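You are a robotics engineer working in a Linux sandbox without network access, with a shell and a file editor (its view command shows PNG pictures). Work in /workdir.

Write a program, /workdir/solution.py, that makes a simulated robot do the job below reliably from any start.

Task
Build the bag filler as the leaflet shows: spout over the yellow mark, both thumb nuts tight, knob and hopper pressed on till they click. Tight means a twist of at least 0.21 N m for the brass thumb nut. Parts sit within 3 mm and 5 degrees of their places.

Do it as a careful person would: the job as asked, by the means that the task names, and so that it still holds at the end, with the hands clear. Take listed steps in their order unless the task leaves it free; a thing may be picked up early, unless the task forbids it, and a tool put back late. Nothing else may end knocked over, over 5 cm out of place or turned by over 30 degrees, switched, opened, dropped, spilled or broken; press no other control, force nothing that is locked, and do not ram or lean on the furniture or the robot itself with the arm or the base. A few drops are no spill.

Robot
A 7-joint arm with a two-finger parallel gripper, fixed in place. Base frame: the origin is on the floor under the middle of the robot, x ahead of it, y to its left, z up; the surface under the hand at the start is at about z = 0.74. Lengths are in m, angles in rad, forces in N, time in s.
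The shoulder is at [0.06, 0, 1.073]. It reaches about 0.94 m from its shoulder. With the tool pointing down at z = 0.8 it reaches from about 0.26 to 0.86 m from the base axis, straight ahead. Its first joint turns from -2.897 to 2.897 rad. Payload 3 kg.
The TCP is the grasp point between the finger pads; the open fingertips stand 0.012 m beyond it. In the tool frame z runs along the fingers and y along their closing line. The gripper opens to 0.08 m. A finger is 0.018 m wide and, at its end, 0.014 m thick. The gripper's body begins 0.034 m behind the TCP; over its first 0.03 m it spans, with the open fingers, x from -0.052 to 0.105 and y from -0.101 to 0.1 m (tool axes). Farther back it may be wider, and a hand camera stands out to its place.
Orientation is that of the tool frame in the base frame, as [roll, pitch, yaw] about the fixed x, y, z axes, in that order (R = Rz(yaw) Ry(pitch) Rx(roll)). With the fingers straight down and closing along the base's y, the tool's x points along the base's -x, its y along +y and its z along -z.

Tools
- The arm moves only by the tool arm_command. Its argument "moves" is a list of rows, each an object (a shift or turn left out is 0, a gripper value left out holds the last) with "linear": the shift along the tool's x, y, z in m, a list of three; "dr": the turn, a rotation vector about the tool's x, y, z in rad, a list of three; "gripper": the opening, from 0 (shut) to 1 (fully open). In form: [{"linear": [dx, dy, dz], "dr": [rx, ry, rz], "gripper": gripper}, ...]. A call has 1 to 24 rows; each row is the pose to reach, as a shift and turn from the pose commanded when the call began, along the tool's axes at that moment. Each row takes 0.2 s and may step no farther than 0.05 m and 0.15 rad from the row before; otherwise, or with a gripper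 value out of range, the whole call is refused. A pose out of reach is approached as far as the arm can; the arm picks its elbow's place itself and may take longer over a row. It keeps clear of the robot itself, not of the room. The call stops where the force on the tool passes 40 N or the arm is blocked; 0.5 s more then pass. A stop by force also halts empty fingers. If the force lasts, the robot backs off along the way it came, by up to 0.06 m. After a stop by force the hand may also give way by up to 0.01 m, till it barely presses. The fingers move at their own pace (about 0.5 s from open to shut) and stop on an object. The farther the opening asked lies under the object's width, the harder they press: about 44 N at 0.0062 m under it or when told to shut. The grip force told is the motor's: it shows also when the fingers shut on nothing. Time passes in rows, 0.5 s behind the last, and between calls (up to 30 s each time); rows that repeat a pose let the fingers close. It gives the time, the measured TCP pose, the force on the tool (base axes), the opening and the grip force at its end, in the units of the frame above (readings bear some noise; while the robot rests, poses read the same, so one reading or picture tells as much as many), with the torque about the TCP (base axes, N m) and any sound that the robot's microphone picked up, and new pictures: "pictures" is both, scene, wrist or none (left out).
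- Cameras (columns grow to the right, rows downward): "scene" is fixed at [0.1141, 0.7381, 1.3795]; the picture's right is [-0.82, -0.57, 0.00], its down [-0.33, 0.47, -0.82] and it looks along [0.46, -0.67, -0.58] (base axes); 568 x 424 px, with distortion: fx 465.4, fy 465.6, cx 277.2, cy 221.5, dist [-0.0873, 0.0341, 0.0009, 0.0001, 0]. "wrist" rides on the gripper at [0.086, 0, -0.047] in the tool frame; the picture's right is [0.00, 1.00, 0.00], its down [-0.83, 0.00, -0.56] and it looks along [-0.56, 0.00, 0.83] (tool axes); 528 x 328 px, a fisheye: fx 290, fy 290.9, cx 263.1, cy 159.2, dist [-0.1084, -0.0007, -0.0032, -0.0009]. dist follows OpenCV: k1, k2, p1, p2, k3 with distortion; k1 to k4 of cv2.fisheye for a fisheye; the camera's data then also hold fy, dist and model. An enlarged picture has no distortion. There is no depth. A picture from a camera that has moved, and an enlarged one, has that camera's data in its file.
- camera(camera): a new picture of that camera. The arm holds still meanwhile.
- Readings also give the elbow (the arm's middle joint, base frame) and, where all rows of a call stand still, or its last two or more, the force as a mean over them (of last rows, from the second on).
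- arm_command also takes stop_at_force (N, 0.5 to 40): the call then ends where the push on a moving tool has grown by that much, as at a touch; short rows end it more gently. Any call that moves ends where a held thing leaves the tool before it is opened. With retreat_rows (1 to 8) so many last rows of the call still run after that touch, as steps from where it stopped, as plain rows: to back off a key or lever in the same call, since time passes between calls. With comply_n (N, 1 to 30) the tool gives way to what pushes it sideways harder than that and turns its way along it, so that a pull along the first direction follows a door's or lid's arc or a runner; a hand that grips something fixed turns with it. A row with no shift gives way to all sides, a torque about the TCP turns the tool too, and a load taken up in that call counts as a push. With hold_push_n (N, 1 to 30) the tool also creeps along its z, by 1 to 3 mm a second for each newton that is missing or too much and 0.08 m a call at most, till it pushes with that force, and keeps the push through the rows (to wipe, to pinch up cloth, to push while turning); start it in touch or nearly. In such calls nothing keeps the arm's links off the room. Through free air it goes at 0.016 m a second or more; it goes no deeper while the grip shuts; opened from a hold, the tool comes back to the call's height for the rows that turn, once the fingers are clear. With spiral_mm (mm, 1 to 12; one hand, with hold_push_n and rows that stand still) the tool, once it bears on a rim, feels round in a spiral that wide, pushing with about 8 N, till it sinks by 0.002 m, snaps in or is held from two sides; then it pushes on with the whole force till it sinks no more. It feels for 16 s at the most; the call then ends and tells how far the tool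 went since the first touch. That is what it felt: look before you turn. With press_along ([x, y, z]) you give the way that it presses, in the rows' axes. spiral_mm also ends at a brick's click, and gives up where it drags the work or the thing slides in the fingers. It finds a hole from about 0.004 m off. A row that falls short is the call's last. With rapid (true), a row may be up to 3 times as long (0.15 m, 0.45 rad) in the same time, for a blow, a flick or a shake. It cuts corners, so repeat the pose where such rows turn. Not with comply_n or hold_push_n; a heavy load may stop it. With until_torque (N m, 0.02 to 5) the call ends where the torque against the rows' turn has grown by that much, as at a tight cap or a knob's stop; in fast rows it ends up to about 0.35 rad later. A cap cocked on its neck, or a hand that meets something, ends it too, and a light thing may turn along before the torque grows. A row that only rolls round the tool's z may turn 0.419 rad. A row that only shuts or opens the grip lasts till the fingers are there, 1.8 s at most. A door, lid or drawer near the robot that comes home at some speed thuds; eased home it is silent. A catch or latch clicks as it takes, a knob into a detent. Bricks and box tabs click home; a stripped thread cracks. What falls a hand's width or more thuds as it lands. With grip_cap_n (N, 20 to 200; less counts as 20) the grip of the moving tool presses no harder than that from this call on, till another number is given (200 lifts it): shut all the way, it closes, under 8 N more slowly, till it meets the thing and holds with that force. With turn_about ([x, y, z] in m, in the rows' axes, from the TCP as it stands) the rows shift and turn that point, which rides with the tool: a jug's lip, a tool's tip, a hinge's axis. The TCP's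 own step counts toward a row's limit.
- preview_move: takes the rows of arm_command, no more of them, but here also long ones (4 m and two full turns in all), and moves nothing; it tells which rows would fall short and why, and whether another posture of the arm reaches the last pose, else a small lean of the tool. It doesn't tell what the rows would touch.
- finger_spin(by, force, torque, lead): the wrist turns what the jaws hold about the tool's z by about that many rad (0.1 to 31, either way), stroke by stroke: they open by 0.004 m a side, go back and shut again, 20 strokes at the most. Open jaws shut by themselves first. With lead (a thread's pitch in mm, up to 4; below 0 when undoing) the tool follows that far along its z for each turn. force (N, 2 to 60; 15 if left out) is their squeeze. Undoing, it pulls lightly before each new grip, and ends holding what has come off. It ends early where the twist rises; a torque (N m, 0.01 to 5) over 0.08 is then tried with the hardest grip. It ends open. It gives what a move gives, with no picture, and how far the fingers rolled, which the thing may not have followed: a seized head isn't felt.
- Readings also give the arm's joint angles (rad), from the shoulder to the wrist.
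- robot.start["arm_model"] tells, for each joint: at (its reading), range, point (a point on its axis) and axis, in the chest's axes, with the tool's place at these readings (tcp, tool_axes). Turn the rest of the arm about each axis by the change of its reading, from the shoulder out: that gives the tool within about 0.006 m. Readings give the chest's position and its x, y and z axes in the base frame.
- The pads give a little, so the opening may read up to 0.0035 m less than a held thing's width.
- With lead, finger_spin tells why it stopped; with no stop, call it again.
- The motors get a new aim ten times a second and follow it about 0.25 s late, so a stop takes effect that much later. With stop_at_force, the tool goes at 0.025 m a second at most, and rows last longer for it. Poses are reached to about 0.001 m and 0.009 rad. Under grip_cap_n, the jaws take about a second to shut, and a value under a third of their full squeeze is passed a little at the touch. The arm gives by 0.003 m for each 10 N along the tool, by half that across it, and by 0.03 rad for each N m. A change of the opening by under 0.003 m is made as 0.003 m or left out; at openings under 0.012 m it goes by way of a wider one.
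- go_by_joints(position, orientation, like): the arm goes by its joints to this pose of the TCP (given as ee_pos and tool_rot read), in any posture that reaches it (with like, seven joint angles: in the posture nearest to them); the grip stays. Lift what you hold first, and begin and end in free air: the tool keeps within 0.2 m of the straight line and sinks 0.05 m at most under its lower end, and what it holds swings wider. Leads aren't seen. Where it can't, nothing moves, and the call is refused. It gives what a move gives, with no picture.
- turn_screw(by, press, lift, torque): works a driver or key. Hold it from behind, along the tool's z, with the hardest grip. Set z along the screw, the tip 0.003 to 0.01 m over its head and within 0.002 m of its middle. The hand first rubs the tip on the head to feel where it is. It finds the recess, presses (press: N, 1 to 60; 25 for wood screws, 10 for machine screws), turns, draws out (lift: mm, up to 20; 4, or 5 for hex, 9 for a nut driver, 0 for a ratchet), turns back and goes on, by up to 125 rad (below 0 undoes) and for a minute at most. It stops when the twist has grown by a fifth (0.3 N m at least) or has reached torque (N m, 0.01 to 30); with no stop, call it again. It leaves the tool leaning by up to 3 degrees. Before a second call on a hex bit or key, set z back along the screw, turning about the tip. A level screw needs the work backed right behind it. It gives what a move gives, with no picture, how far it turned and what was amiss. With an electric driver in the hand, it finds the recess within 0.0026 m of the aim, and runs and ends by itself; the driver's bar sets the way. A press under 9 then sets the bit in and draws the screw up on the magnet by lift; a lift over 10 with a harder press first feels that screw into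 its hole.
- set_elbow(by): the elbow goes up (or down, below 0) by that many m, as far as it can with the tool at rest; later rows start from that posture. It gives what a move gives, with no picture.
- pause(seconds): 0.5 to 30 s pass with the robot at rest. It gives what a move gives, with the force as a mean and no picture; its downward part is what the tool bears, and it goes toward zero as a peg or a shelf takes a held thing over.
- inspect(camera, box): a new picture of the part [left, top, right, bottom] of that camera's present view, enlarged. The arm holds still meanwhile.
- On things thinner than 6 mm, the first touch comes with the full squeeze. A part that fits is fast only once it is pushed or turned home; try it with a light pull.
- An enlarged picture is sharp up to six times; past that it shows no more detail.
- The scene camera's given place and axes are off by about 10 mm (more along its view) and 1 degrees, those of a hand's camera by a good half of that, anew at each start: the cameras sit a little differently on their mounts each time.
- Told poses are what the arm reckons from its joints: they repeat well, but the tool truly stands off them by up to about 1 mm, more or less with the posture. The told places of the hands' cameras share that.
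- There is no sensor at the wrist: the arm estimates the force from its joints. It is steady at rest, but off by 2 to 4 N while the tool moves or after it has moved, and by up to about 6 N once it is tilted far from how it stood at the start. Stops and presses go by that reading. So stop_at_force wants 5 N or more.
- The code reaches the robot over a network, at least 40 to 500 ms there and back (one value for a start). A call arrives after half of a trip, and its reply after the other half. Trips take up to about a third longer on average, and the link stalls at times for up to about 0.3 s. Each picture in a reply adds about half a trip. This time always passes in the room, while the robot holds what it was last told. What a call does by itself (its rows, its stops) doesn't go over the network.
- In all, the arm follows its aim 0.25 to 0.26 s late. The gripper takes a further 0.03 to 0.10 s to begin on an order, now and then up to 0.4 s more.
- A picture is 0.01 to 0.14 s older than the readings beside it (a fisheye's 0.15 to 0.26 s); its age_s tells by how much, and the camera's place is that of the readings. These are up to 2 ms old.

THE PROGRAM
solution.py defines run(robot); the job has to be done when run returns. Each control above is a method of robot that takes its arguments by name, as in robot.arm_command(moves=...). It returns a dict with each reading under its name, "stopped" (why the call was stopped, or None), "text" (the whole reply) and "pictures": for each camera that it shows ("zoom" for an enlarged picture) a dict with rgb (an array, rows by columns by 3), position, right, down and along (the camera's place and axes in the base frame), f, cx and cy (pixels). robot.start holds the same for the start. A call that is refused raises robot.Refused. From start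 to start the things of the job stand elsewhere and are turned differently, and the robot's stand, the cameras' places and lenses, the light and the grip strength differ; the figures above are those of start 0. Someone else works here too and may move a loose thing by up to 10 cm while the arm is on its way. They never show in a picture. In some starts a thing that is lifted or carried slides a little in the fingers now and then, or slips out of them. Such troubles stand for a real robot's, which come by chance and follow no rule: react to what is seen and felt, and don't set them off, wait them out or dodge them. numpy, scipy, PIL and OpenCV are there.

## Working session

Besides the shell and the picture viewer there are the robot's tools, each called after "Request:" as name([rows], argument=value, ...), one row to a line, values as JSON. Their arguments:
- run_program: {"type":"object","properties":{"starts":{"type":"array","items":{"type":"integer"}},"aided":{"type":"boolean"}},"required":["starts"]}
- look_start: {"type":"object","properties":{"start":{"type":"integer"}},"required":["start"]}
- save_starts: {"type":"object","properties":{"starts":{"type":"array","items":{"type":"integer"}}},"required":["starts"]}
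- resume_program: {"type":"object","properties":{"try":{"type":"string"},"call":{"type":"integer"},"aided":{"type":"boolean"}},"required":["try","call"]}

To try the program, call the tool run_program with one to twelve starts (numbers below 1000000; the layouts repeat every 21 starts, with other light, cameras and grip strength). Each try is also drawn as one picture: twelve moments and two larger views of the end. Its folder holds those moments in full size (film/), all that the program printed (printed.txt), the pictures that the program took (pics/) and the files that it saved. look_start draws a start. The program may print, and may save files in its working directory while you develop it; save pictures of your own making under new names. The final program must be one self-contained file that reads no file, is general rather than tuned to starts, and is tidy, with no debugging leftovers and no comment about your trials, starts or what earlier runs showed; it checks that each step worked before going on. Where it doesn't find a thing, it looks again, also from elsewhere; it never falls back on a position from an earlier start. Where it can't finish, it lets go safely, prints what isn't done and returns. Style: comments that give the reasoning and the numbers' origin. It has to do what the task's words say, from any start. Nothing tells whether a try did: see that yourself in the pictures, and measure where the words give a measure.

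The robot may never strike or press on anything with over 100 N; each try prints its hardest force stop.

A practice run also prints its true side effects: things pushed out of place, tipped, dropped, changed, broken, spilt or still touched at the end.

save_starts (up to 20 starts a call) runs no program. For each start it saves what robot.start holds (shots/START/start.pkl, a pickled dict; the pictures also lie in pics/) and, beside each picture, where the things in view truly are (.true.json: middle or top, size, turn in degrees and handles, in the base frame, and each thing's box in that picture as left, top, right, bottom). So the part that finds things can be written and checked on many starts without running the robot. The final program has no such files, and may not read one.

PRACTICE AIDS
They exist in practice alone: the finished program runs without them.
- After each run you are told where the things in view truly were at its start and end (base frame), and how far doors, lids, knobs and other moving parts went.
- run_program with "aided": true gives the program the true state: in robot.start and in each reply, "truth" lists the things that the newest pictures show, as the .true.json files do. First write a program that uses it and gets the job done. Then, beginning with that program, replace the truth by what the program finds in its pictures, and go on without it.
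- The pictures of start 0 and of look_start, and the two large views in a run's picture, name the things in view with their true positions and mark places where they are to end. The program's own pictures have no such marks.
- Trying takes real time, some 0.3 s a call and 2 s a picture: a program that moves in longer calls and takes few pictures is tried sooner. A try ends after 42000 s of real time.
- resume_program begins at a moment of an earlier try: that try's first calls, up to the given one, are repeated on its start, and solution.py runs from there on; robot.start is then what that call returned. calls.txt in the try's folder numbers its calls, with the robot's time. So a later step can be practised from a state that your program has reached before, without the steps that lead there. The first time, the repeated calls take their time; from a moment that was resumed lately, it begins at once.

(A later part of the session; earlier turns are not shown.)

```bash
cd /workdir && cat src/60_job.py
```

```text
# ---------------------------------------------------------------------------------------------
# The workplace: what is where, and getting about in it
# ---------------------------------------------------------------------------------------------

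CRUISE = TABLE + ROD_TOP + 18 * MM   # the empty hand keeps above this on its way
SKIM = TABLE + 45 * MM               # a load keeps above this, which clears the pegs and the small parts
SKIM_ROOM = 25 * MM                  # the arm lags behind its aim and so cuts corners by up to 10 mm
OWN_AREA = 0.66                      # this job's parts lie so near its base; other jobs' parts look alike
SURVEY_HEIGHT = 1.08                 # the fingertips pass 70 mm over the leaning leaflets
SURVEY_BOX = [113, 0, 413, 300]      # 60 degrees across: neighbouring views overlap by half

# Turn from the azimuth, pitch, height over the mark and distance back from it. Turns round the
# tool's axis tell the camera's place, and different heights tell its direction.
CALIBRATION_POSES = [(0, 0.3, 0.28, 0), (0, 0, 0.2, 0.05), (0, -0.2, 0.25, 0.12), (-1.5, 0, 0.2, 0.03),
                     (-1.5, 0, 0.34, 0.03), (1.5, 0, 0.34, 0.03), (1.5, 0, 0.2, 0.03), (3, 0, 0.2, 0), (3, 0, 0.32, 0)]


class Trouble(Exception):
    """Something is not as the plan has it."""


class WrongWayUp(Trouble):
    """A close look has put right what the survey told, so only the plan has to be made anew."""


class Workplace:
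    def __init__(self, robot):
        self.arm = Arm(robot)
        self.loose = []                   # parts still to be mounted
        self.built = []                   # the base and all that is on it
        self.doubted = []                 # parts that a closer look did not bear out
        self.boards = []                  # the leaflets
        self.clutter = np.zeros((0, 3))   # points on everything else
        self.touched = np.zeros((0, 3))   # where the fingertips may have met something unseen
        self.lost = None                  # the part that last went missing, where it did
        self.bare = np.zeros((0, 2))      # level places with bare table round them
        self.held = self.grasp = None     # the part in the fingers, and the tool's pose in its frame
        self.held_width = 0.0             # as read when it was gripped
        self.surveys = 0

    def things(self, *without):
        return [thing for thing in self.loose + self.built if thing not in (*without, self.held)]

    def obstacles(self, near, *without, radius=0.3):
        points = np.vstack([self.clutter, self.touched] + [thing.points() for thing in self.things(*without)])
        return points[np.linalg.norm(points[:, :2] - near[:2, 3], axis=1) < radius]

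    def load_boxes(self):
        """Boxes round the fingers and what they hold."""
        boxes = list(finger_boxes(self.arm.width))
        if self.held:
            points = carry(inv(self.grasp), self.held.shape.cloud)
            points = np.vstack([points, points * [1, -1, 1]])
            boxes.append([points.min(0), points.max(0)])
        return np.array(boxes)

    def room(self, tool):
        points = self.obstacles(tool)
        return min(body_gap(tool, points), gap(tool, self.load_boxes(), points))

    def heights(self, way, first, last):
        """The empty hand flies over everything. A load rises only for what is in its way: should it
        slip out, a short fall leaves it standing, while after a long one it may roll off the table."""
        corners = box_corners(np.vstack([self.load_boxes(), BODY_BOXES]))
        hangs = [-carry(tool, corners)[:, 2].min() for tool in way]
        top = max(CRUISE + max(hangs), min(first, last))
        while top < 1.15 and any(self.room(drawn_in(lifted(tool, top))) < AMPLE_ROOM for tool in way):
            top += 0.02
        if not self.held:
            return np.linspace(max(top, first), max(top, last), len(way))

        def lowest(tool, hang):
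            levels = np.linspace(top, SKIM + hang, 12)
            for z, lower in zip(levels, levels[1:]):
                below = drawn_in(lifted(tool, lower))
                if not reachable(below) or self.room(below) < SKIM_ROOM:
                    return z
            return levels[-1]

        return ndimage.maximum_filter1d(list(map(lowest, way, hangs)), 3)

    def route(self, target, stretch):
        """Straight up, across, and straight down to the target."""
        start = self.arm.aim
        stations = [start, target]
        if apart(start, target) > 0.03 or np.linalg.norm(as_six(inv(start) @ target)[3:]) > 0.15:
            way = swing(start, target, 0.025 if self.held else 0.04)
            stations[1:1] = map(lifted, way, self.heights(way, start[2, 3], target[2, 3]))
        path = [tool for a, b in zip(stations, stations[1:]) for tool in line(a, b)]
        # Close to its two ends the way may be as far out as they are.
        ends = [(end[2, 3], posture(end).stretch, end) for end in (start, target)]
        path = [drawn_in(tool, max([stretch] + [far + MM - 0.3 * max(0, tool[2, 3] - z - 0.05) - apart(tool, end)
                                                for z, far, end in ends])) for tool in path]
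        return [tool for a, b in zip([start] + path, path) for tool in line(a, b, 0.049)]

    def travel(self, target):
        """Where a row falls short, the rest of the way is taken nearer to the shoulder."""
        arm = self.arm
        for stretch in EASY_STRETCH - np.array([0, 0.02, 0.04]):
            # Joints 1 and 3 creep in opposite senses on each round trip, till joint 1 meets its end.
            if abs(arm.reply["joint angles"][2]) > 1.1 and not self.held:
                arm.follow(self.route(drawn_in(lifted(arm.aim, 1.13 - arm.aim[2, 3]), 0.56), stretch))
                if arm.pose[2, 3] > 1.05:
                    arm.untwist()
            arrived = arm.follow(self.route(target, stretch), still=2)
            self.feel_for_part()
            if arrived:
                return
            if arm.reply["stopped"]:
                break
        raise Trouble("the arm was stopped on its way")

    def feel_for_part(self):
        """Jaws that lose their part shut further, maybe on a rod, so they are opened before any move."""
        if self.held and (self.arm.width < 0.6 * self.held_width - 0.5 * MM or "left the tool" in self.arm.reply["text"]):
            self.lost, self.held = Thing(self.held.kind, self.arm.pose @ inv(self.grasp)), None
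            self.arm.fingers(self.held_width + PLAY)
            raise Trouble(f"the {self.lost.kind} slipped out of the fingers")

    # ----- Looking from near by -----

    def occluders(self, thing, tool):
        others = [other for other in self.things(thing) if apart(other.pose, thing.pose) < 0.25]
        if self.held and self.held is not thing:
            others.append(Thing(self.held.kind, tool @ inv(self.grasp)))
        return others

    def viewpoint(self, thing, like):
        """A free pose, much like the given one, that shows as much of the thing's edges as can be."""
        distance = 0.16 + 0.45 * (thing.shape.high - thing.shape.low).max()
        options = []
        # The camera looks 0.6 rad off the tool's axis. Past a held plate it has to look sideways.
        for twist, pitch, aside, farther in itertools.product(np.arange(-3, 5) * np.pi / 4, (pitch_of(like), -0.3, 0, 0.4),
                                                              (0, -0.7, 0.7), (1, 1.35)):
            sight = unit(np.array([-0.5, aside, 0.87])) * distance * farther + self.arm.mount[:3, 3]
            options.append((0.15 * abs(twist) + 0.5 * abs(pitch - pitch_of(like)) + 0.3 * abs(aside) + 0.3 * (farther - 1),
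                            hand_pose(thing.middle(), yaw_of(like) + twist, pitch) @ shift(*-sight)))
        best, least = None, np.inf
        for cost, tool in sorted(options, key=lambda option: option[0]):
            if cost >= least:
                break
            if reachable(tool, EASY_STRETCH) and self.room(tool) > AMPLE_ROOM:
                view = self.arm.view_from(tool)
                seen = len(outline(view, thing.shape, thing.pose, self.occluders(thing, tool))[0])
                cost += 2 * (1 - seen / len(thing.shape.edges((inv(thing.pose) @ view.pose)[:3, 3])[0]))
                if cost < least:
                    best, least = tool, cost
        if best is None:
            raise Trouble(f"there is no view of the {thing.kind}")
        return best

    def picture_of(self, thing, margin=8 * MM):
        """Takes in the edges that show from here, and a margin round them."""
        arm = self.arm
        edges = outline(arm.view_from(arm.pose), thing.shape, thing.pose, self.occluders(thing, arm.pose))[0]
        points = carry(thing.pose, edges if len(edges) else thing.shape.corners)
        return arm.picture(arm.box_round(np.vstack([points + margin * way for way in (*np.eye(3), *-np.eye(3))])))

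    def measure(self, thing, views, across, up):
        """Fits a thing at rest within so many mm; returns pose and support."""
        lean = thing.lean()
        turns = 4 if thing.kind in (*PLATES, "base") else 20 * (30 < lean < 150)
        tilts = 5 * (thing in self.loose and np.abs(lean - np.array(LOOKS[thing.kind].leans)).min() > 1)
        return fit(views, thing.shape, thing.pose, spans(across, across, up, tilts, tilts, turns),
                   others=self.occluders(thing, self.arm.pose), frame=shift(*thing.middle()))

    def look_at(self, thing, like, across, expected):
        """The pose of a thing at about its known height, or None; and the views taken.

        If it doesn't show well, or is farther off than expected, a wider view from a second side is tried.
        """
        views, seen = [], None
        for twist, margin in ((0, 8 * MM), (1.5, 30 * MM)):
            self.travel(self.viewpoint(thing, turn(z=twist) @ like))
            views.append(self.picture_of(thing, margin))
            found, support = self.measure(thing, views[-1:], across, 2.5)
            say("look", thing.kind, as_six(inv(thing.pose) @ found) * 1e3, support)  # DEV
            if support > 0.5:
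                seen = self.levelled(thing, found, thing.pose[2, 3], views[-1:])
                if apart(seen, thing.pose) < expected:
                    break
        return seen, views

    def levelled(self, thing, found, z, views):
        """One view tells a height only to 1 mm. Where it is known, a second fit is held to it."""
        before, thing.pose = thing.pose, lifted(found, z - found[2, 3])
        found, thing.pose = self.measure(thing, views, 3, 0)[0], before
        return found

    def move_base(self, place):
        change = place @ inv(self.built[0].pose)
        for thing in self.built:
            thing.pose = change @ thing.pose

    # ----- Looking round -----

    def ring(self, radius, pitch, first, last):
        angles = np.linspace(first, last, int((last - first) / 0.36) + 2)
        if azimuth(self.arm.aim[:3, 3]) > angles.mean():
            angles = angles[::-1]
        views = []
        for angle in angles:
            self.travel(drawn_in(around(radius, angle, SURVEY_HEIGHT, pitch)))
            views.append(self.arm.picture(SURVEY_BOX))
        return views

    def views_round(self, place):
        """Views from all sides, slanting by 30 degrees: these also show what lies under the assembly."""
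        views = []
        for twist in np.arange(-2, 4) * np.pi / 3 + 0.3:
            above = level(*place[:2, 3], SURVEY_HEIGHT, azimuth(place[:3, 3]) + twist) @ shift(-0.14)
            tool = drawn_in(above @ turn(y=np.pi))
            if reachable(tool):
                self.travel(tool)
                views.append(self.arm.picture(SURVEY_BOX))
        return views

    def calibrate(self, base):
        self.built = [Thing("base", base)]
        mark = Thing("mark", base @ MARK_ON_BASE)
        views = []
        for twist, pitch, height, back in CALIBRATION_POSES:
            yaw = azimuth(mark.pose[:3, 3]) + twist
            self.travel(drawn_in(hand_pose(carry(level(*mark.pose[:3, 3], yaw), [-back, 0, height]), yaw, pitch)))
            views.append(self.picture_of(mark, 25 * MM))
        solution = calibrate(views, base)
        if solution is None:
            self.built = []
            raise Trouble("the yellow mark is not where it seemed to be")
        self.arm.mount_error, self.built[0].pose = solution

    def look_round(self):
        """Finds the base, all parts that aren't on it yet and the clutter; each time from other places.

        The inner ring of views covers the whole table. The outer one looks steeply at its far
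        half, beside and behind the base, where small parts stand in front of the leaflet.
        """
        odd, wider = self.surveys % 2, 0.1 * (self.surveys % 3)
        self.surveys += 1
        self.arm.fingers(FULL_OPENING)
        views = self.ring(0.42 + 0.06 * odd, 0.25 + 0.1 * odd, -1.3 - wider, 1.5 + wider / 2)
        base = find_base(Survey(views), self.built)
        if not self.built:
            if base is None:
                raise Trouble("the base is not to be seen")
            self.calibrate(base)
            views = [self.arm.view_from(None, view) for view in views]
        elif base is not None and apart(base, self.built[0].pose) > 4 * MM:
            self.move_base(base)
        towards = azimuth(self.built[0].pose[:3, 3])
        views += self.ring(0.7 - 0.05 * odd, 0.2, towards - 1.1 - wider, towards + 0.6 + wider)
        if self.lost:
            views += self.views_round(self.lost.pose)
        self.take_stock(Survey(views))

    def take_stock(self, survey):
        before = self.loose + [self.lost] * bool(self.lost)

        def penalty(part):
            """For being far from where such a part was, and for each time that a closer look found none."""
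            distance = min([apart(other.pose, part.pose) for other in before if other.kind == part.kind], default=0)
            doubts = sum(other.kind == part.kind and apart(other.pose, part.pose) < 15 * MM for other in self.doubted)
            return np.clip(distance - 0.12, 0, 0.25) + 0.3 * doubts

        # A leaflet whose foot is hidden now is still there. Its drawings look much like parts.
        self.boards += [new for new in survey.leaflets() if all(apart(new.pose, old.pose) > 0.1 for old in self.boards)]
        for board in self.boards:
            survey.on_table &= ~survey.within(board.points(), 0)
        survey.on_table &= survey.within(self.built[0].middle()[None], OWN_AREA)
        self.loose = []
        for kind in filter(GRIPS.get, LOOKS):
            missing = sum(step.kind == kind for step in STEPS[len(self.built) - 1:])
            if missing:
                self.loose += find_parts(survey, kind, missing, self.things(), self.built, penalty)
        self.clutter = np.vstack([survey.clutter(self.things() + self.boards), *map(Thing.points, self.boards)])
        self.bare = survey.bare
```

```bash
cd /workdir && cat src/40_arm.py src/50_plan.py
```

```text
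# ---------------------------------------------------------------------------------------------
# The arm
# ---------------------------------------------------------------------------------------------

# Link lengths, as they follow from the joint axes in robot.start["arm_model"].
SHOULDER = np.array([0.06, 0, 1.073])
UPPER_ARM, FOREARM, WRIST_OFFSET, HAND_LENGTH = 0.3266, 0.3928, 0.088, 0.207
FOREARM_BEND = 0.211       # joint 5's axis dips this much under the line from elbow to wrist
FULL_STRETCH = 0.714       # shoulder to wrist, with the elbow still a little bent
EASY_STRETCH = 0.695       # on the way, where the elbow may not be at its best place
LAST_JOINT = (-0.785, 2.862)   # middle and half width of joint 7's range
FULL_OPENING = 80 * MM
GUARD = 8                  # N that end a guarded move; the reading is off by up to 4 N on the way

Posture = namedtuple("Posture", "stretch joint6 joint7 links")


def posture(tool):
    """About how the arm stands, its elbow up; links are the middles of balls round the wrist."""
    along = tool[:3, 2]
    hub = tool[:3, 3] - HAND_LENGTH * along
    outward = unit((hub - SHOULDER) * [1, 1, 0])
    offset = unit(outward - (outward @ along) * along)
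    wrist = hub - WRIST_OFFSET * offset
    stretch = np.linalg.norm(wrist - SHOULDER)
    cosine = (FOREARM ** 2 + stretch ** 2 - UPPER_ARM ** 2) / (2 * FOREARM * stretch)
    rise = np.arcsin((wrist - SHOULDER)[2] / stretch) - np.arccos(min(cosine, 1)) - FOREARM_BEND
    forearm = outward * np.cos(rise) + [0, 0, np.sin(rise)]
    left = np.cross(offset, along)
    joint7 = np.arctan2(tool[:3, 1] @ offset, -tool[:3, 0] @ offset)
    # The forearm joins the wrist from the left, where it stands out by 0.13 m.
    links = [hub, wrist - 0.01 * left, wrist + 0.035 * left, wrist + 0.08 * left, wrist + 0.06 * left - 0.1 * forearm]
    return Posture(stretch, np.arctan2(forearm @ offset, forearm @ along),
                   LAST_JOINT[0] + wrap(joint7 - LAST_JOINT[0]), np.array(links))


def reachable(tool, stretch=FULL_STRETCH):
    """The margins on the joints' ranges leave room for the arm's own choice of elbow."""
    arm = posture(tool)
    return (0.24 < arm.stretch < stretch and -0.3 < arm.joint6 < 2.8
            and abs(arm.joint7 - LAST_JOINT[0]) < LAST_JOINT[1] - 0.2)


def azimuth(position):
    return np.arctan2(position[1], position[0] - SHOULDER[0])


def around(radius, angle, z, pitch=0.0, twist=0.0):
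    """A hand pose by its distance and azimuth from the shoulder."""
    return hand_pose((SHOULDER[0] + radius * np.cos(angle), radius * np.sin(angle), z), angle - twist, pitch)


def drawn_in(tool, stretch=EASY_STRETCH):
    """The pose, moved towards the shoulder if the arm would be overstretched."""
    while posture(tool).stretch > stretch:
        tool = shift(*-2 * MM * unit((tool[:3, 3] - SHOULDER) * [1, 1, 0])) @ tool
    return tool


def swing(start, end, step):
    """The way between two hand poses, laid on the floor: round the shoulder, with joint 7 turning evenly."""
    a, b = (np.array([apart(tool, pose(SHOULDER)), azimuth(tool[:3, 3]), posture(tool).joint7, pitch_of(tool)])
            for tool in (start, end))
    length = np.hypot(b[0] - a[0], max(a[0], b[0]) * (b[1] - a[1]))
    count = int(max(length / step, np.hypot(b[1] - b[2] - a[1] + a[2], b[3] - a[3]) / 0.13)) + 2
    return [around(radius, angle, 0, pitch, np.arctan2(np.sin(joint7) * np.cos(pitch), np.cos(joint7)))
            for radius, angle, joint7, pitch in np.linspace(a, b, count)]


def finger_boxes(opening):
    """The finger on the +y side, tip and root, as (low, high) in the tool's frame."""
    return np.array([[(-9, 0, -6), (9, 16, 12)], [(-11, 0, -34), (11, 28, -6)]]) * MM + [0, opening / 2, 0]


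# The gripper's body; the narrow camera and the box opposite it; the flange with its handle.
BODY_BOXES = np.array([[(-32, -101, -160), (32, 101, -34)], [(-52, -22, -160), (105, 22, -34)],
                       [(-65, -101, -200), (65, 101, -100)]]) * MM
LINK_RADIUS = 0.056


def box_corners(boxes):
    """Corners of the boxes and of their mirror images across the closing line's middle."""
    corners = np.array([c for low, high in boxes for c in itertools.product(*zip(low, high))])
    return np.vstack([corners, corners * [1, -1, 1]])


def gap(tool, boxes, points):
    """Least distance from the points to the boxes and their mirror images; below 0 inside."""
    if not len(points):
        return np.inf
    local = carry(inv(tool), points)
    local[:, 1] = np.abs(local[:, 1])
    beyond = np.maximum(boxes[:, None, 0] - local, local - boxes[:, None, 1])
    return (np.linalg.norm(np.maximum(beyond, 0), axis=-1) + np.minimum(beyond.max(-1), 0)).min()


def body_gap(tool, points):
    """Room round the gripper's body, the camera and the wrist, the table included."""
    links = posture(tool).links
    return min(gap(tool, BODY_BOXES, points), carry(tool, box_corners(BODY_BOXES))[:, 2].min() - TABLE,
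               np.linalg.norm(points - links[:, None], axis=-1).min(initial=np.inf) - LINK_RADIUS,
               links[:, 2].min() - TABLE - LINK_RADIUS)


class Arm:
    """Moves, grips and takes pictures. `pose` is measured; `aim` is what rows are relative to."""

    def __init__(self, robot):
        self.robot = robot
        self.clicked = False
        self.note(robot.start)
        self.aim = self.pose
        self.lens = View(robot.start["pictures"]["wrist"])
        self.told_mount = inv(self.pose) @ self.lens.told
        self.mount_error = np.eye(4)

    @property
    def mount(self):
        return self.told_mount @ self.mount_error

    def note(self, reply):
        self.reply = reply
        self.pose = pose(reply["ee_pos"], Rotation.from_euler("xyz", reply["tool_rot"]).as_matrix())
        self.width = reply["width"]
        heard = reply["text"].partition("heard:")[2].partition("\n")[0]
        self.clicked |= "snap" in heard or "click" in heard

    def follow(self, poses, still=0, **options):
        """Runs through the poses, then stands still for some rows. False if the arm stopped early."""
        poses = poses + poses[-1:] * still
        for first in range(0, len(poses), 21):
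            batch = poses[first:first + 21]
            rows = [as_six(inv(self.aim) @ target).tolist() for target in batch]
            self.note(self.robot.arm_command(moves=[{"linear": row[:3], "dr": row[3:]} for row in rows], **options))
            if self.reply["stopped"] or "out of reach" in self.reply["text"]:
                self.aim = self.pose
                return False
            self.aim = batch[-1]
        return True

    def move(self, target, step=0.045, still=0, **options):
        return self.follow(line(self.aim, target, step), still, **options)

    def probe(self, target, step):
        """A move that ends at a touch. The reading also jumps in free air, so a stop is tried twice."""
        return any(self.move(target, step, still=1, stop_at_force=GUARD) for _ in range(2))

    def spiral(self):
        """From a touch on a rim, feels round for the hole and sinks into it."""
        down = (self.pose[:3, :3].T @ [0, 0, -1]).tolist()
        self.note(self.robot.arm_command(moves=[{}] * 3, hold_push_n=GUARD, spiral_mm=4, press_along=down))
        self.aim = self.pose

    def roll(self, angle, step, opening=None, **options):
        """Sets the opening, then turns about the tool's z along the rods' thread. False if stopped."""
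        angles = np.linspace(0, angle, int(abs(angle) / step) + 2)
        rows = [{"linear": [0, 0, THREAD_PITCH * a / (2 * np.pi)], "dr": [0, 0, a]} for a in angles.tolist()]
        if opening is not None:
            rows[0]["gripper"] = opening / FULL_OPENING
        self.note(self.robot.arm_command(moves=rows, **options))
        self.aim = self.pose if self.reply["stopped"] else self.aim @ pose(rows[-1]["linear"]) @ turn(z=angle)
        return not self.reply["stopped"]

    def settle(self, target):
        """In free air: takes out what the joints' friction left over, about 0.5 mm and 4 mrad."""
        for _ in range(3):
            error = as_six(inv(self.pose) @ target)
            if np.linalg.norm(error[:3]) < 0.35 * MM and np.linalg.norm(error[3:]) < 0.003:
                break
            self.aim = self.pose
            self.move(target, still=1)
        self.aim = target

    def untwist(self):
        """Brings the elbow back towards the plane of shoulder and hand. Only for high up in free air."""
        joints, plain = np.array([self.reply["joint angles"]] * 2)
        plain[[0, 2, 4, 6]] = azimuth(self.pose[:3, 3]), 0, 0, posture(self.pose).joint7
        say("untwist", joints * 100, plain * 100, self.pose[:3, 3] * 1e3, self.pose[:3, 2] * 100)  # DEV
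        for share in (1, 0.5, 0.25):
            with contextlib.suppress(self.robot.Refused):
                self.note(self.robot.go_by_joints(position=self.reply["ee_pos"], orientation=self.reply["tool_rot"],
                                                  like=(joints + share * (plain - joints)).tolist()))
                self.aim = self.pose
                say("untwisted", share, np.array(self.reply["joint angles"]) * 100)  # DEV
                return

    def fingers(self, opening, **options):
        row = {"gripper": float(np.clip(opening / FULL_OPENING, 0, 1))}
        self.note(self.robot.arm_command(moves=[row] * 2, **options))

    def view_from(self, tool, view=None):
        """The view as the calibrated camera has it at this tool pose, the fingers masked out."""
        if view is None:
            view = self.lens
            view.told = tool @ self.told_mount
        view.pose = view.told @ self.mount_error
        view.usable[:] = 1
        boxes = finger_boxes(self.width) + np.array([[-2], [2]]) * MM
        for corners in box_corners(boxes).reshape(-1, 8, 3):
            cv2.fillConvexPoly(view.usable, view.hull(carry(inv(self.mount), corners)), 0)
        return view

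    def box_round(self, points):
        """The part of the picture with these points. Enlarged past four times, edges only get softer."""
        pixels = np.clip(self.view_from(self.pose).project(points), 0, self.lens.size)
        half = np.maximum((pixels.max(0) - pixels.min(0)) / 2, 66)
        middle = np.clip((pixels.max(0) + pixels.min(0)) / 2, half, self.lens.size - half)
        return np.r_[middle - half, middle + half].astype(int).tolist()

    def picture(self, box):
        view = View(self.robot.inspect(camera="wrist", box=box)["pictures"]["zoom"])
        return self.view_from(self.pose, view)

# ---------------------------------------------------------------------------------------------
# Choosing a grasp that suits both ends of a move
# ---------------------------------------------------------------------------------------------

# Width between the pads; the place for the TCP in the part's frame (mm); the range of the tool's
# pitch and its other turns from fingers down (degrees); the best first. The fingertips reach 12 mm
# farther. Parts that go on beside a rod's tip are gripped high, so that the palm stays over the
# tip. The hopper is wider than the jaws and is pinched by its wall. At a pinch the slide is taken
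# by its tab, and a lying sleeve by its ends. The steep pitches are for parts that have fallen over.
Grip = namedtuple("Grip", "width x y z pitches yaw roll", defaults=[(0, 75), 0, 0])
FROM_ABOVE, SLANTING, FROM_BELOW = (0, 35), (35, 75), (105, 180)
ALONG_PLATE = (0, -20, 20, -35, 35, -50, 50, -65, 65)
GRIPS = {
    "long sleeve": [Grip(20, 0, 0, 93, FROM_ABOVE), Grip(20, 0, 0, 68, SLANTING), Grip(20, 0, 0, 48, (75, 90))],
    "short sleeve": [Grip(20, 0, 0, 27), Grip(20, 0, 0, 22), Grip(20, 0, 0, 13.5, (75, 90)), Grip(27, 0, 0, 13.5, roll=90)],
    "bed": [Grip(56, x, 0, 13.5) for x in ALONG_PLATE],
    "top plate": [Grip(52, x, 0, 13.5) for x in ALONG_PLATE],
    "spout": [Grip(41, 0, 0, 46.5, FROM_ABOVE), Grip(33, 0, 0, 18, (35, 105)), Grip(32, 0, 0, 10, FROM_BELOW)],
    "slide": [*(Grip(44, x, 0, 27) for x in (-8, -30, -55, 57)), Grip(27, 25.5, -42, 22, yaw=90)],
    "nut": [Grip(29.5, 0, 0, 17), Grip(29.5, 0, 0, 10.5, (75, 105)), Grip(29.5, 0, 0, 0, FROM_BELOW)],
    "knob": [Grip(27, 0, 0, 23, (0, 105))],
    "hopper": [Grip(3, 0, 43.5, 73), Grip(3, 0, -43.5, 73), Grip(48, 0, 0, 6, FROM_BELOW)],
    "lid": [Grip(24, 0, 0, 27)],
}
LEAST_ROOM = 2.5 * MM      # twice the error of a measured place
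AMPLE_ROOM = 15 * MM
PLAY = 5 * MM              # between each pad and the part on the way down

# The jaws come down `aside` of the grasp, and may feel a width that is `slack` off the expected one.
Pick = namedtuple("Pick", "cost tool grasp width opening aside slack", defaults=[0.0, 0.0])
Plan = namedtuple("Plan", "cost pick place drop")


def symmetries(kind):
    """The turns of a part that leave it as it is."""
    count = {"bed": 1, "slide": 1, "top plate": 2}.get(kind, 24)
    return [turn(z=angle) for angle in np.arange(count) * 2 * np.pi / count]


def grasps(kind, askew):
    """Tool poses in the part's frame, with how awkward each is and its width; the plainest first.

    Jaws that stand askew to the part may tip it a little. That does for setting it aside.
    """
    found = [(abs(pitch) / 20 + abs(roll) / 6 + 0.15 * rank + (grip.yaw + grip.roll) / 90, grip.width * MM,
              hand_pose(np.array(grip[1:4]) * MM, np.radians(grip.yaw + flip)) @ turn(x=np.radians(grip.roll))
              @ turn(y=np.radians(pitch)) @ turn(x=np.radians(roll)))
             for rank, grip in enumerate(GRIPS[kind])
             for flip in ((0, 180) if kind in PLATES else (0,))
             for pitch in range(-175, 181, 5) if grip.pitches[0] <= abs(pitch) <= grip.pitches[1]
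             for roll in ((0, -8, 8, -16, 16) if askew and abs(pitch) < 30 else (0,))]
    return sorted(found, key=lambda entry: entry[0])


def strain(tool, opening, obstacles, floor=TABLE):
    """How tight a hand pose is, 0 with ample room all round; and the least room.

    The floor is what a part rests on; the fingertips are kept off it by other means.
    """
    body, fingers = body_gap(tool, obstacles), gap(tool, finger_boxes(opening), obstacles[obstacles[:, 2] > floor + MM])
    arm = posture(tool)
    cost = (2 * max(0, 1 - body / AMPLE_ROOM) ** 2 + max(0, 1 - fingers / (AMPLE_ROOM / 2)) ** 2
            + 0.02 * (arm.joint7 - LAST_JOINT[0]) ** 2 + max(0, arm.stretch - 0.68) * 10)
    return cost, min(body, fingers)


def pick_strain(tool, opening, obstacles, floor):
    """A slanting hand needs more room on its way in and out than where it stands."""
    cost, room = strain(tool, opening, obstacles, floor)
    if tool[2, 2] > -0.98 and room > 0:
        way = [backed_off(tool, 20 * MM), backed_off(tool, 45 * MM), lifted(tool, 45 * MM), lifted(tool, 90 * MM)]
        room = min(room, *(strain(passed, opening, obstacles)[1] for passed in way))
    return cost, room


def hovering(tool, points):
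    """Where the hand stands to measure the part that these points are on, before it grips there."""
    return backed_off(tool, points[:, 2].max() + 35 * MM - tool[2, 3])


def can_grip_from(tool, points):
    return reachable(tool) and reachable(hovering(tool, points)) and gap(tool, BODY_BOXES, points) >= LEAST_ROOM


def lowest_tip(tool, opening):
    return carry(tool, box_corners(finger_boxes(opening)))[:, 2].min()


def best_pick(part, grasp, width, obstacles, least_room):
    """Where room is short the jaws open less, or come down off the middle of a plate and draw it in."""
    options, own, foot = [], part.points(), part.foot()
    approaches = [(PLAY, 0), (PLAY / 2, 0)] + [(7 * MM, way * 4.5 * MM) for way in (-1, 1) if part.kind in PLATES]
    ends = [np.eye(4), shift(z=part.shape.height) @ turn(y=np.pi)] if "sleeve" in part.kind else [np.eye(4)]
    for place in (part.pose @ end @ spin for end in ends for spin in symmetries(part.kind)):
        square = place @ grasp
        slope = square[2, 1]   # of the closing line
        if abs(slope) > 0.3 or square[2, 2] > -0.6:
            continue
        for play, aside in approaches:
            # A leaning fingertip's corner reaches lower, so the pads go higher up the part; but
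            # past 7 mm the higher pad has too little of it.
            opening, upward = width + 2 * play, unit(np.array([0, 0, 1]) - slope * square[:3, 1])
            raised = max(0, foot + 1.5 * MM - lowest_tip(square, opening)) / upward[2]
            closed = shift(*raised * upward) @ square
            tool = closed @ shift(y=aside)
            if raised + abs(slope) * width / 2 > 7 * MM or not can_grip_from(tool, own):
                continue
            cost, room = pick_strain(tool, opening, obstacles, foot)
            if room >= least_room:
                cost += 0.5 * (play != PLAY) + 2 * abs(slope)
                askew = min(abs(grasp[2, 1]), 1 - abs(grasp[2, 1]))   # a pad then meets the part's edge first
                options.append(Pick(cost, tool, inv(place) @ closed, width, opening, aside, (3.5 + 25 * askew) * MM))
                if room > 2 * LEAST_ROOM:
                    break
    return min(options, key=lambda pick: pick.cost, default=None)


def rough_pick(part, obstacles, least_room):
    """A grip from whichever side has room, the narrower the better; None if there is none.

    The jaws may turn the part, so this only does for getting it out into the open.
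    """
    options, own, foot = [], part.points(), part.foot()
    length = (part.shape.high - part.shape.low) * ([1, 0, 0] if part.kind in PLATES else [0, 0, 1])
    for share, yaw, pitch, rise in itertools.product((0, -1, 1) if length.max() > 35 * MM else (0,), np.arange(0, 360, 15),
                                                     (0, -15, 15, -25, 30, -35, 45), (0, 7 * MM)):
        tool = hand_pose(carry(part.pose, part.shape.middle + 0.3 * share * length), *np.radians([yaw, pitch]))
        tool = lifted(tool, max(rise, foot + 1.5 * MM - lowest_tip(tool, 0)))
        local = carry(inv(tool), own)
        between = local[(np.abs(local[:, 0]) < 11 * MM) & (local[:, 2] < 14 * MM), 1]
        tool, width = tool @ shift(y=(between.min() + between.max()) / 2), np.ptp(between)
        opening = width + 1.5 * PLAY
        if opening < FULL_OPENING and can_grip_from(tool, own):
            cost, room = pick_strain(tool, opening, obstacles, foot)
            if room >= least_room:
                cost += (width + rise) / 0.02 + abs(pitch) / 30 + abs(share)
                options.append(Pick(cost, tool, inv(part.pose) @ tool, width, opening, slack=0.7 * width))
    return min(options, key=lambda pick: pick.cost, default=None)


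def on_edge(part):
    return part.kind in PLATES and part.lean() > 45


def best_shove(part, obstacles, untouchable, bare, least_room):
    """Start and end of a push with the shut fingers that brings the part 70 mm into the open, or None.

    A plate on its edge is pushed high up on its upper face, so that it falls on its underside;
    the top plate is the same on both sides.
    """
    options, own, middle, foot = [], part.points(), part.middle(), part.foot()
    under_top, stroke = (3 * MM, 0.4) if on_edge(part) else (26 * MM, 1.1)
    z = max(foot + 16 * MM, own[:, 2].max() - under_top)
    others, table = cKDTree(untouchable[untouchable[:, 2] > foot + MM]), cv2.convexHull(np.float32(bare))
    for heading in np.radians(np.arange(0, 360, 20)):
        frame = level(*middle[:2], z, heading)
        way = frame[:3, 0] * 70 * MM
        free = [others.query(own + share * way)[0].min() for share in np.linspace(0, stroke, 6)]
        facing = -frame[:3, 0] @ part.pose[:3, 2]
        if (min(free) < min(free[0], 10 * MM) - MM or cv2.pointPolygonTest(table, (middle + way)[:2].tolist(), False) < 0
                or (on_edge(part) and (abs(facing) if part.kind == "top plate" else facing) < 0.9)):
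            continue
        local = carry(inv(frame), own)
        behind = local[np.abs(local[:, 1]) < 30 * MM, 0].min()
        # The shut fingers stand out by 11 mm along the tool's x and by 28 mm across it.
        for (twist, stand_off), pitch in itertools.product(((0, 18), (90, 34), (180, 18), (270, 34)), (0, -0.3, 0.3)):
            start = frame @ hand_pose((behind - stand_off * MM, 0, 0), np.radians(twist), pitch)
            stations = [shift(*share * way) @ start for share in np.linspace(0, stroke, 4)]
            if all(map(reachable, stations)) and can_grip_from(start, own):
                costs, rooms = zip(*(pick_strain(tool, 0, obstacles, foot) for tool in stations))
                if min(rooms) >= least_room:
                    outward = abs(np.linalg.norm((middle + way - SHOULDER)[:2]) - 0.5)
                    options.append((max(costs) + abs(pitch) + 20 * (outward - min(free[-1], 0.1)), start, stations[-1]))
    return min(options, key=lambda option: option[0])[1:] if options else None


def best_place(kind, pick, goal, obstacles, most_drop):
    """Where the hand finds no room at the seat, it lets go higher and the part slides home."""
    options = []
    for same in symmetries(kind):
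        tool, drop = goal @ same @ pick.grasp, 0.0
        while drop <= most_drop and reachable(lifted(tool, drop)) and lowest_tip(tool, pick.width) > TABLE:
            cost, room = strain(lifted(tool, drop), pick.width + PLAY, obstacles)
            if room >= LEAST_ROOM:
                options.append(Plan(pick.cost + cost + drop / 0.02, pick, tool, drop))
                break
            drop += LEAST_ROOM - room + 0.5 * MM
    return min(options, key=lambda plan: plan.cost, default=None)


def plan_move(part, goal, at_part, at_goal, least_room, most_drop=0.0, askew=False):
    """The easiest way to take the part to the goal in one grasp, or None."""
    best, enough = None, np.inf
    for awkward, width, grasp in grasps(part.kind, askew):
        if awkward >= enough:
            break
        pick = best_pick(part, grasp, width, at_part, least_room)
        plan = pick and best_place(part.kind, pick._replace(cost=pick.cost + awkward), goal, at_goal, most_drop)
        if plan and not (best and best.cost <= plan.cost):
            best, enough = plan, min(plan.cost, awkward + 1.5)
    return best


# The leaflet's steps (heights in mm). A part meets its host `entry` above its seat there. It may be
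# let go as high above it as the first of `drops` that leaves the hand room: the spout's thin flange
# can wedge in its hole after a longer fall. Screwing or pressing then takes a part `sink` deeper.
Step = namedtuple("Step", "kind host seat entry sink drops")
STEPS = [Step(kind, host, shift(x, y, z * MM), entry * MM, sink * MM, drops)
         for kind, host, x, y, z, entry, sink, *drops in (
    ("long sleeve", "base", -ROD_X, 0, 14, 160, 0, 50),
    ("long sleeve", "base", ROD_X, 0, 14, 160, 0, 50),
    ("bed", "base", 0, 0, 109, 65, 0, 26),
    ("spout", "bed", MARK_X, 0, -31.5, 41, 0, 13, 18, 27),
    ("short sleeve", "base", -ROD_X, 0, 119, 55, 0, 20),
    ("short sleeve", "base", ROD_X, 0, 119, 55, 0, 20),
    ("slide", "bed", 0, 0, 10, 6, 0, 2),
    ("top plate", "base", 0, 0, 146, 28, 0, 0),
    ("nut", "base", -ROD_X, 0, 163, 11, 7, 3),
    ("nut", "base", ROD_X, 0, 163, 11, 7, 3),
    ("knob", "slide", *PIN, 20, 12, 2, 3),
    ("hopper", "top plate", 0, 0, 1.5, 8.5, 1.5, 0),
    ("lid", "hopper", 0, 0, 71.5, 6, 0, 0))]
```

```bash
cd /workdir && cat src/20_vision.py && cat build.py dev/ed.py dev/debug.py
```

```text
# ---------------------------------------------------------------------------------------------
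# Pictures, and fitting a shape to their edges
# ---------------------------------------------------------------------------------------------

class View:
    """A picture with its lens and the pose of its camera (x right, y down, z along)."""

    DIRECTIONS = 12   # edge directions told apart by the coarse search

    def __init__(self, picture):
        self.rgb = np.asarray(picture["rgb"], np.uint8)
        self.size = np.array(self.rgb.shape[1::-1])
        self.focal = np.array([picture["f"], picture.get("fy", picture["f"])])
        self.centre = np.array([picture["cx"], picture["cy"]])
        self.fisheye = picture.get("model") == "fisheye"   # enlarged pictures have no distortion
        self.dist = np.asarray(picture.get("dist", ()), float)
        axes = np.column_stack([picture["right"], picture["down"], picture["along"]])
        self.told = pose(picture["position"], Rotation.from_matrix(axes).as_matrix())
        self.pose = self.told
        self.usable = np.ones(self.rgb.shape[:2], np.uint8)   # 0 where the hand is in the way
        self._slopes = self._planes = None

    def pixels(self, local):
        """Where points given in the camera's frame show."""
        flat = local[..., :2] / np.maximum(local[..., 2:], 1e-4)
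        if self.fisheye:
            radius = np.linalg.norm(flat, axis=-1, keepdims=True) + 1e-9
            angle = np.arctan(radius)
            flat = flat / radius * angle * np.polyval([*self.dist[::-1], 1], np.minimum(angle, 1.3) ** 2)
        return flat * self.focal + self.centre

    def project(self, points):
        return self.pixels(carry(inv(self.pose), points))

    def shows(self, pixels, border=3):
        inside = np.all((pixels >= border) & (pixels <= self.size - 1 - border), axis=-1)
        column, row = np.moveaxis(np.clip(pixels, 0, self.size - 1).astype(int), -1, 0)
        return inside & (self.usable[row, column] > 0)

    def hull(self, local):
        """The outline, in pixels, of points given in the camera's frame."""
        return cv2.convexHull(np.clip(self.pixels(local), -4000, 4000).astype(np.int32))

    def cropped(self, points):
        """The part of the view round these points."""
        pixels = self.project(points)
        low = np.clip(pixels.min(0) - 12, 0, self.size - 24).astype(int)
        high = np.clip(pixels.max(0) + 12, low + 24, self.size).astype(int)
        part = copy.copy(self)
        part.rgb, part.usable = (image[low[1]:high[1], low[0]:high[0]] for image in (self.rgb, self.usable))
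        part.size, part.centre = high - low, self.centre - low
        return part

    def slopes(self):
        """Gradients of lightness and of two colour differences, as shares of the local lightness.

        Colour counts extra: bare metal mirrors the wood's lightness, and shadows have no colour.
        """
        if self._slopes is None:
            red, green, blue = np.moveaxis(self.rgb.astype(np.float32), -1, 0)
            light = (red + green + blue) / 3
            local = cv2.GaussianBlur(light, (0, 0), 8) + 20
            layers = [cv2.GaussianBlur(layer, (0, 0), blur)
                      for layer, blur in ((light, 1.0), (red - green, 1.4), (green - blue, 1.4))]
            self._slopes = [np.dstack([cv2.Sobel(layer, cv2.CV_32F, *axis) / (8 * local) for layer in layers])
                            for axis in ((1, 0), (0, 1))]
        return self._slopes

    def planes(self):
        """For each direction, how surely (0 to 1) an edge with that normal runs through each pixel."""
        if self._planes is None:
            gx, gy = self.slopes()
            total = (gx * gx + gy * gy).sum(-1) + 1e-12
            strength = np.sqrt(total)
            sure = strength / (strength + FAINT_EDGE) * (strength > FAINT_EDGE / 3) * self.usable
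            self._planes = []
            for angle in np.arange(self.DIRECTIONS) * np.pi / self.DIRECTIONS:
                share = ((gx * np.cos(angle) + gy * np.sin(angle)) ** 2).sum(-1) / total
                self._planes.append((sure * share ** 4).astype(np.float32))
        return self._planes


FAINT_EDGE = 0.02   # change of lightness per pixel at a faint edge; wood grain stays under half of it
SOME_SUPPORT = 0.55   # share of its edges that a thing has to show: true fits have over 0.7, chance ones 0.4
CLEARLY_MORE = 0.12   # support by which a less likely pose has to beat the expected one


def sample(image, pixels):
    pixels = np.asarray(pixels, np.float32)
    grid = pixels if pixels.ndim == 3 else pixels[None]
    values = cv2.remap(image, grid[..., 0], grid[..., 1], cv2.INTER_LINEAR, borderMode=cv2.BORDER_REPLICATE)
    return values if pixels.ndim == 3 else values[0]


def outline(view, shape, place, others=()):
    """The shape's edge points that the view sees, and the edges' normals in the picture."""
    points, directions = shape.edges((inv(place) @ view.pose)[:3, 3])
    pixels = view.project(carry(place, points))
    along = unit(view.project(carry(place, points + directions * 1e-4)) - pixels)
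    seen = view.shows(pixels)
    for other in others:
        seen[seen] = ~other.hides(carry(place, points[seen]), view)
    return points[seen], np.c_[-along[:, 1], along[:, 0]][seen]


def search(views, shape, guess, spread, others, frame):
    """The pose within +-spread (shifts and turns in the frame's axes) that meets most edges.

    The range is halved again and again; cells are rated on edges widened by the cell's size in
    pixels, so the right cell never rates low, and only the best few hundred are kept.
    """
    tracks = []
    for view in views:
        points, normals = outline(view, shape, guess, others)
        if len(points):
            every = len(points) // 120 + 1
            bins = np.rint(np.arctan2(normals[:, 1], normals[:, 0]) / np.pi * View.DIRECTIONS).astype(int)
            tracks.append((view, points[::every], bins[::every] % View.DIRECTIONS))
    if not tracks:
        return guess

    def pixels(view, points, cells):
        local = inv(view.pose) @ frame @ nudge(cells) @ inv(frame) @ guess
        return view.pixels(points @ local[:, :3, :3].transpose(0, 2, 1) + local[:, None, :3, 3])

    probes = np.vstack([np.zeros(6), np.eye(6) * 1e-4])
    gain = np.max([np.abs(p[1:] - p[0]).max(2).mean(1) / 1e-4 for p in (pixels(v, q, probes) for v, q, _ in tracks)], 0)

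    def rate(cells, slack):
        total = np.zeros(len(cells))
        for view, points, bins in tracks:
            kernel = np.ones((2 * int(slack) + 1,) * 2, np.uint8)
            planes = np.array([cv2.dilate(plane, kernel) for plane in view.planes()])
            at = np.clip(np.rint(pixels(view, points, cells)), 0, view.size - 1).astype(int)
            total += planes[bins, at[..., 1], at[..., 0]].sum(1)
        return total

    cells, half = np.zeros((1, 6)), np.array(spread, float)
    while (half * gain).max() > 0.8:
        if len(cells) >= 3000:
            cells = cells[np.argsort(-rate(cells, np.linalg.norm(half * gain) + 0.5))[:400]]
        axis = np.argmax(half * gain)
        half[axis] /= 2
        step = np.eye(6)[axis] * half[axis]
        cells = np.vstack([cells - step, cells + step])
    return frame @ nudge(cells[np.argmax(rate(cells, 1))]) @ inv(frame) @ guess


def nearest_edges(view, pixels, normals, reach):
    """Offset along each normal to the strongest near edge, and how sure that edge is (0 to 1)."""
    offsets = np.arange(-reach - 0.5, reach + 0.51, 0.5)
    line = pixels[:, None] + offsets[:, None] * normals[:, None]
    along = np.c_[normals[:, 1], -normals[:, 0]][:, None]
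    gx, gy = (sum(sample(g, line + side * along) for side in (-1.5, 0, 1.5)) / 3 for g in view.slopes())
    strength = np.linalg.norm(gx * normals[:, None, :1] + gy * normals[:, None, 1:], axis=-1)
    whole = np.sqrt((gx * gx + gy * gy).sum(-1))
    before, here, after = strength[:, :-2], strength[:, 1:-1], strength[:, 2:]
    peaks = here * (here >= before) * (here > after) * (here > 0.85 * whole[:, 1:-1])
    best = np.argmax(peaks * np.exp(-(offsets[1:-1] / reach) ** 2), axis=1)
    rows = np.arange(len(best))
    a, b, c = before[rows, best], here[rows, best], after[rows, best]
    fine = np.clip((a - c) / (2 * np.minimum(a - 2 * b + c, -1e-9)), -0.5, 0.5)
    return offsets[1:-1][best] + 0.5 * fine, np.clip(peaks[rows, best] / FAINT_EDGE * 2 - 0.6, 0, 1)


def refine(views, shape, start, guess, sigma, others, frame):
    """Least-squares fit to the nearest edges, held to the guess within sigma.

    Returns the pose and its support: the share of the shape's visible edges that were found.
    """
    sigma = np.maximum(np.array(sigma, float), 1e-7)
    local = inv(frame) @ guess
    state = as_six(inv(frame) @ start @ inv(local))
    support = 0.0
    for reach in (5, 4, 3, 2.5, 2):
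        probes = frame @ nudge(state + np.vstack([np.zeros(6), np.eye(6) * 1e-5])) @ local
        place = probes[0]
        slopes, errors, sure = [], [], []
        for view in views:
            points, normals = outline(view, shape, place, others)
            if len(points):
                pixels = np.array([view.project(carry(probe, points)) for probe in probes])
                offset, found = nearest_edges(view, pixels[0], normals, reach)
                slopes.append(((pixels[1:] - pixels[0]) * normals).sum(-1).T / 1e-5)
                errors.append(offset)
                sure.append(found)
        if sum(map(len, errors)) < 12:
            return place, 0.0
        slopes, errors, sure = np.vstack(slopes), np.concatenate(errors), np.concatenate(sure)
        step = np.zeros(6)
        for _ in range(4):
            # Neighbouring edge points err alike, so each counts as if it were 2 pixels uncertain.
            weight = sure / (1 + ((errors - slopes @ step) / (0.4 * reach)) ** 2) / 2 ** 2
            step = np.linalg.solve(slopes.T * weight @ slopes + np.diag(sigma ** -2.0),
                                   slopes.T * weight @ errors - state / sigma ** 2)
        state = state + step
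        support = float(np.mean(sure * (np.abs(errors - slopes @ step) < 1.6)))
    return frame @ nudge(state) @ local, support


def fit(views, shape, guess, spread, sigma=None, others=(), frame=None):
    frame = guess if frame is None else frame
    margin = np.linalg.norm(spread[:3]) + np.linalg.norm(spread[3:]) * np.linalg.norm(shape.high - shape.low)
    views = [view.cropped(carry(guess, shape.grown(margin))) for view in views]
    start = search(views, shape, guess, spread, others, frame)
    return refine(views, shape, start, guess, spread if sigma is None else sigma, others, frame)


def spans(x=0.0, y=0.0, z=0.0, roll=0.0, pitch=0.0, yaw=0.0):
    """Ranges for a fit, from mm and degrees."""
    return np.r_[np.array([x, y, z]) * MM, np.radians([roll, pitch, yaw])]


def calibrate(views, base):
    """The true camera pose relative to the told one, and the base's pose, from views of the mark.

    The mark is first fitted in each view alone. Its corners then tie the views together.
    """
    mark = SHAPES["mark"]
    corners = mark.corners[::2]
    sightings = []
    for view in views:
        found, support = fit([view], mark, base @ MARK_ON_BASE, spans(25, 25, 16, yaw=5), spans(25, 25, 16, 3, 3, 5))
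        if support > 0.6:
            sightings.append((view, view.project(carry(found, corners))))
    if len(sightings) < 0.7 * len(views):
        return None

    def solution(x):
        return nudge(x[:6]), base @ level(x[6], x[7], 0, x[8])

    def errors(x):
        mount, place = solution(x)
        # Told poses scatter by about 0.2 mm, so errors are taken in that unit at the mark.
        misses = []
        for view, seen in sightings:
            local = carry(inv(view.told @ mount) @ place @ MARK_ON_BASE, corners)
            misses.append((view.pixels(local) - seen) * local[:, 2:] / view.focal / (0.2 * MM))
        return np.r_[np.ravel(misses), x[:3] / (5 * MM), x[3:6] / 0.015]

    result = least_squares(errors, np.zeros(9), loss="soft_l1", f_scale=2, x_scale=0.01)
    return solution(result.x) if np.median(np.abs(result.fun)) < 4 else None

"""python3 build.py            -> final, lines marked '# DEV' dropped
   python3 build.py extras...  -> dev build"""
import glob,sys
files=sorted(glob.glob('/workdir/src/*.py'))
def source(dev): return '\n'.join(''.join(l for l in open(f) if dev or not l.rstrip().endswith('# DEV')).rstrip('\n')+'\n' for f in files)
if __name__=='__main__':
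    s=source(len(sys.argv)>1)
    for extra in sys.argv[1:]: s+='\n\n'+open(extra).read()
    open('/workdir/solution.py','w').write(s); compile(s,'solution.py','exec')
def rep(f,a,b):
    import glob
    f=glob.glob(f'/workdir/src/{f}*')[0] if '/' not in f else f
    s=open(f).read(); assert s.count(a)==1,(f,a,s.count(a)); open(f,'w').write(s.replace(a,b))
import pickle as _pk, time as _t
import builtins as _b
_OUT=open('log.txt','w'); _TAIL=[]
def print(*a,**k):
    _b.print(*a,file=_OUT,flush=True); t=' '.join(map(str,a))
    if t.startswith(('Not done','The ','END','CRASH')): _TAIL.append(t.replace('Trouble with the ','')[:70])
_LOG=[]; DBG=[]; RANKS={}; _T0=_t.time(); _N=[0]; _SURV=[]
def _f(x):
    if isinstance(x,(str,bool,np.bool_)): return str(x)
    if np.ndim(x): return '['+' '.join(f'{v:.1f}' for v in np.ravel(x))+']'
    return f'{x:.3g}'
def say(*a): print('  ',*map(_f,a),f'#{len(_LOG)-1}',flush=True)
def extra(r):
    keys=('clock','ee_pos','tool_rot','force:','mean force','ft_torque','width','gripper_force','joint angles','elbow','joints allow','chest','truth')
    return ' | '.join(l for l in r['text'].split('\n') if l and not l.startswith(keys))[:420].replace("the force on the tool changed by as much as was asked; the commanded pose now lies on the row's line, as far along as the tool got",'FORCE')
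class _Spy:
    def __init__(s,r): s.r=r; s.start=r.start; s.Refused=r.Refused
    def __getattr__(s,name):
        def call(**k):
            _N[0]+=1; r=getattr(s.r,name)(**k)
            if name not in('inspect','camera'):
                e=extra(r)
                if r.get('stopped') or name!='arm_command' or any(w in e for w in('reach','sound','click','thud','spiral','hear')): print('     >',_N[0],name,e,flush=True)
            return r
        return call
def _pack(v): return dict(png=cv2.imencode('.jpg',v.rgb.astype(np.uint8),[1,97])[1],usable=cv2.imencode('.png',v.usable)[1],focal=v.focal,centre=v.centre,told=v.told,pose=v.pose)
_fit=fit; _QUIET=[0]
def fit(views,shape,guess,spread,sigma=None,others=(),frame=None):
    r=_fit(views,shape,guess,spread,sigma,others,frame)
    kind=[k for k,v in SHAPES.items() if v is shape][0]
    if not _QUIET[0]:
        _LOG.append(dict(kind=kind,guess=guess,spread=spread,sigma=sigma,frame=frame,others=[(o.kind,o.pose) for o in others],found=r[0],support=r[1],views=[_pack(v) for v in views]))
    return r
_surf=Survey.surfaces
def _s(self): _SURV.append([_pack(v) for v in self.views]); return _surf(self)
Survey.surfaces=_s
_look=Workplace.look_round
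def _l(self):
    _QUIET[0]=1
    try: _look(self)
    finally: _QUIET[0]=0
    print('SURVEY',_stamp(self),_f(as_six(self.arm.mount_error)*1e3),' '.join(t.kind[:3]+_f(np.round(t.middle()*1e3)).replace('.0','')+(f'L{t.lean():.0f}' if t.lean()>1 else '')+f'r{RANKS.get(t,0):.1f}' for t in self.things()),flush=True)
Workplace.look_round=_l
def _stamp(j): return f"call {_N[0]} sim {j.arm.reply['clock']:.0f} cpu {_t.process_time():.0f} real {_t.time()-_T0:.0f}"
_STATES={}
_mount=Job.place
def _m(self,step):
    print(step.kind.upper(),_stamp(self),flush=True); a=self.arm
    _STATES[_N[0]]=dict(loose=[(t.kind,t.pose) for t in self.loose],built=[(t.kind,t.pose) for t in self.built],boards=[(t.kind,t.pose) for t in self.boards],clutter=self.clutter,bare=self.bare,aim=a.aim,mount_error=a.mount_error,told_mount=a.told_mount,surveys=self.surveys,lens=dict(rgb=np.zeros(a.lens.rgb.shape,np.uint8),f=a.lens.focal[0],fy=a.lens.focal[1],cx=a.lens.centre[0],cy=a.lens.centre[1],model='fisheye',dist=a.lens.dist,position=[0,0,0],right=[1,0,0],down=[0,1,0],along=[0,0,1]))
    return _mount(self,step)
Job.place=_m
_run=run; RESUME=None
def run(robot):
    spy=_Spy(robot)
    if RESUME:
        st=_pk.load(open(f'/workdir/runs/{RESUME[0]}/states.pkl','rb'))[RESUME[1]]; _N[0]=RESUME[1]
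        spy.start=dict(robot.start,pictures={'wrist':st['lens']}); init=Workplace.__init__
        def _i(self,r):
            init(self,r); self.loose=[Thing(*t) for t in st['loose']]; self.built=[Thing(*t) for t in st['built']]
            self.boards=[Thing(*t) for t in st.get('boards',[])]; self.clutter,self.bare,self.surveys=st['clutter'],st['bare'],st['surveys']; a=self.arm; a.aim,a.mount_error,a.told_mount=st['aim'],st['mount_error'],st['told_mount']
        Workplace.__init__=_i
    try: _run(spy)
    except Exception:
        import traceback; print(traceback.format_exc()); _TAIL.append('CRASH')
    finally:
        print('END real',round(_t.time()-_T0))
        _b.print(' | '.join(_TAIL)[-420:])
        for n,o in(('fits',_LOG),('states',_STATES),('surveys',_SURV)): _pk.dump(o,open(n+'.pkl','wb'))
```

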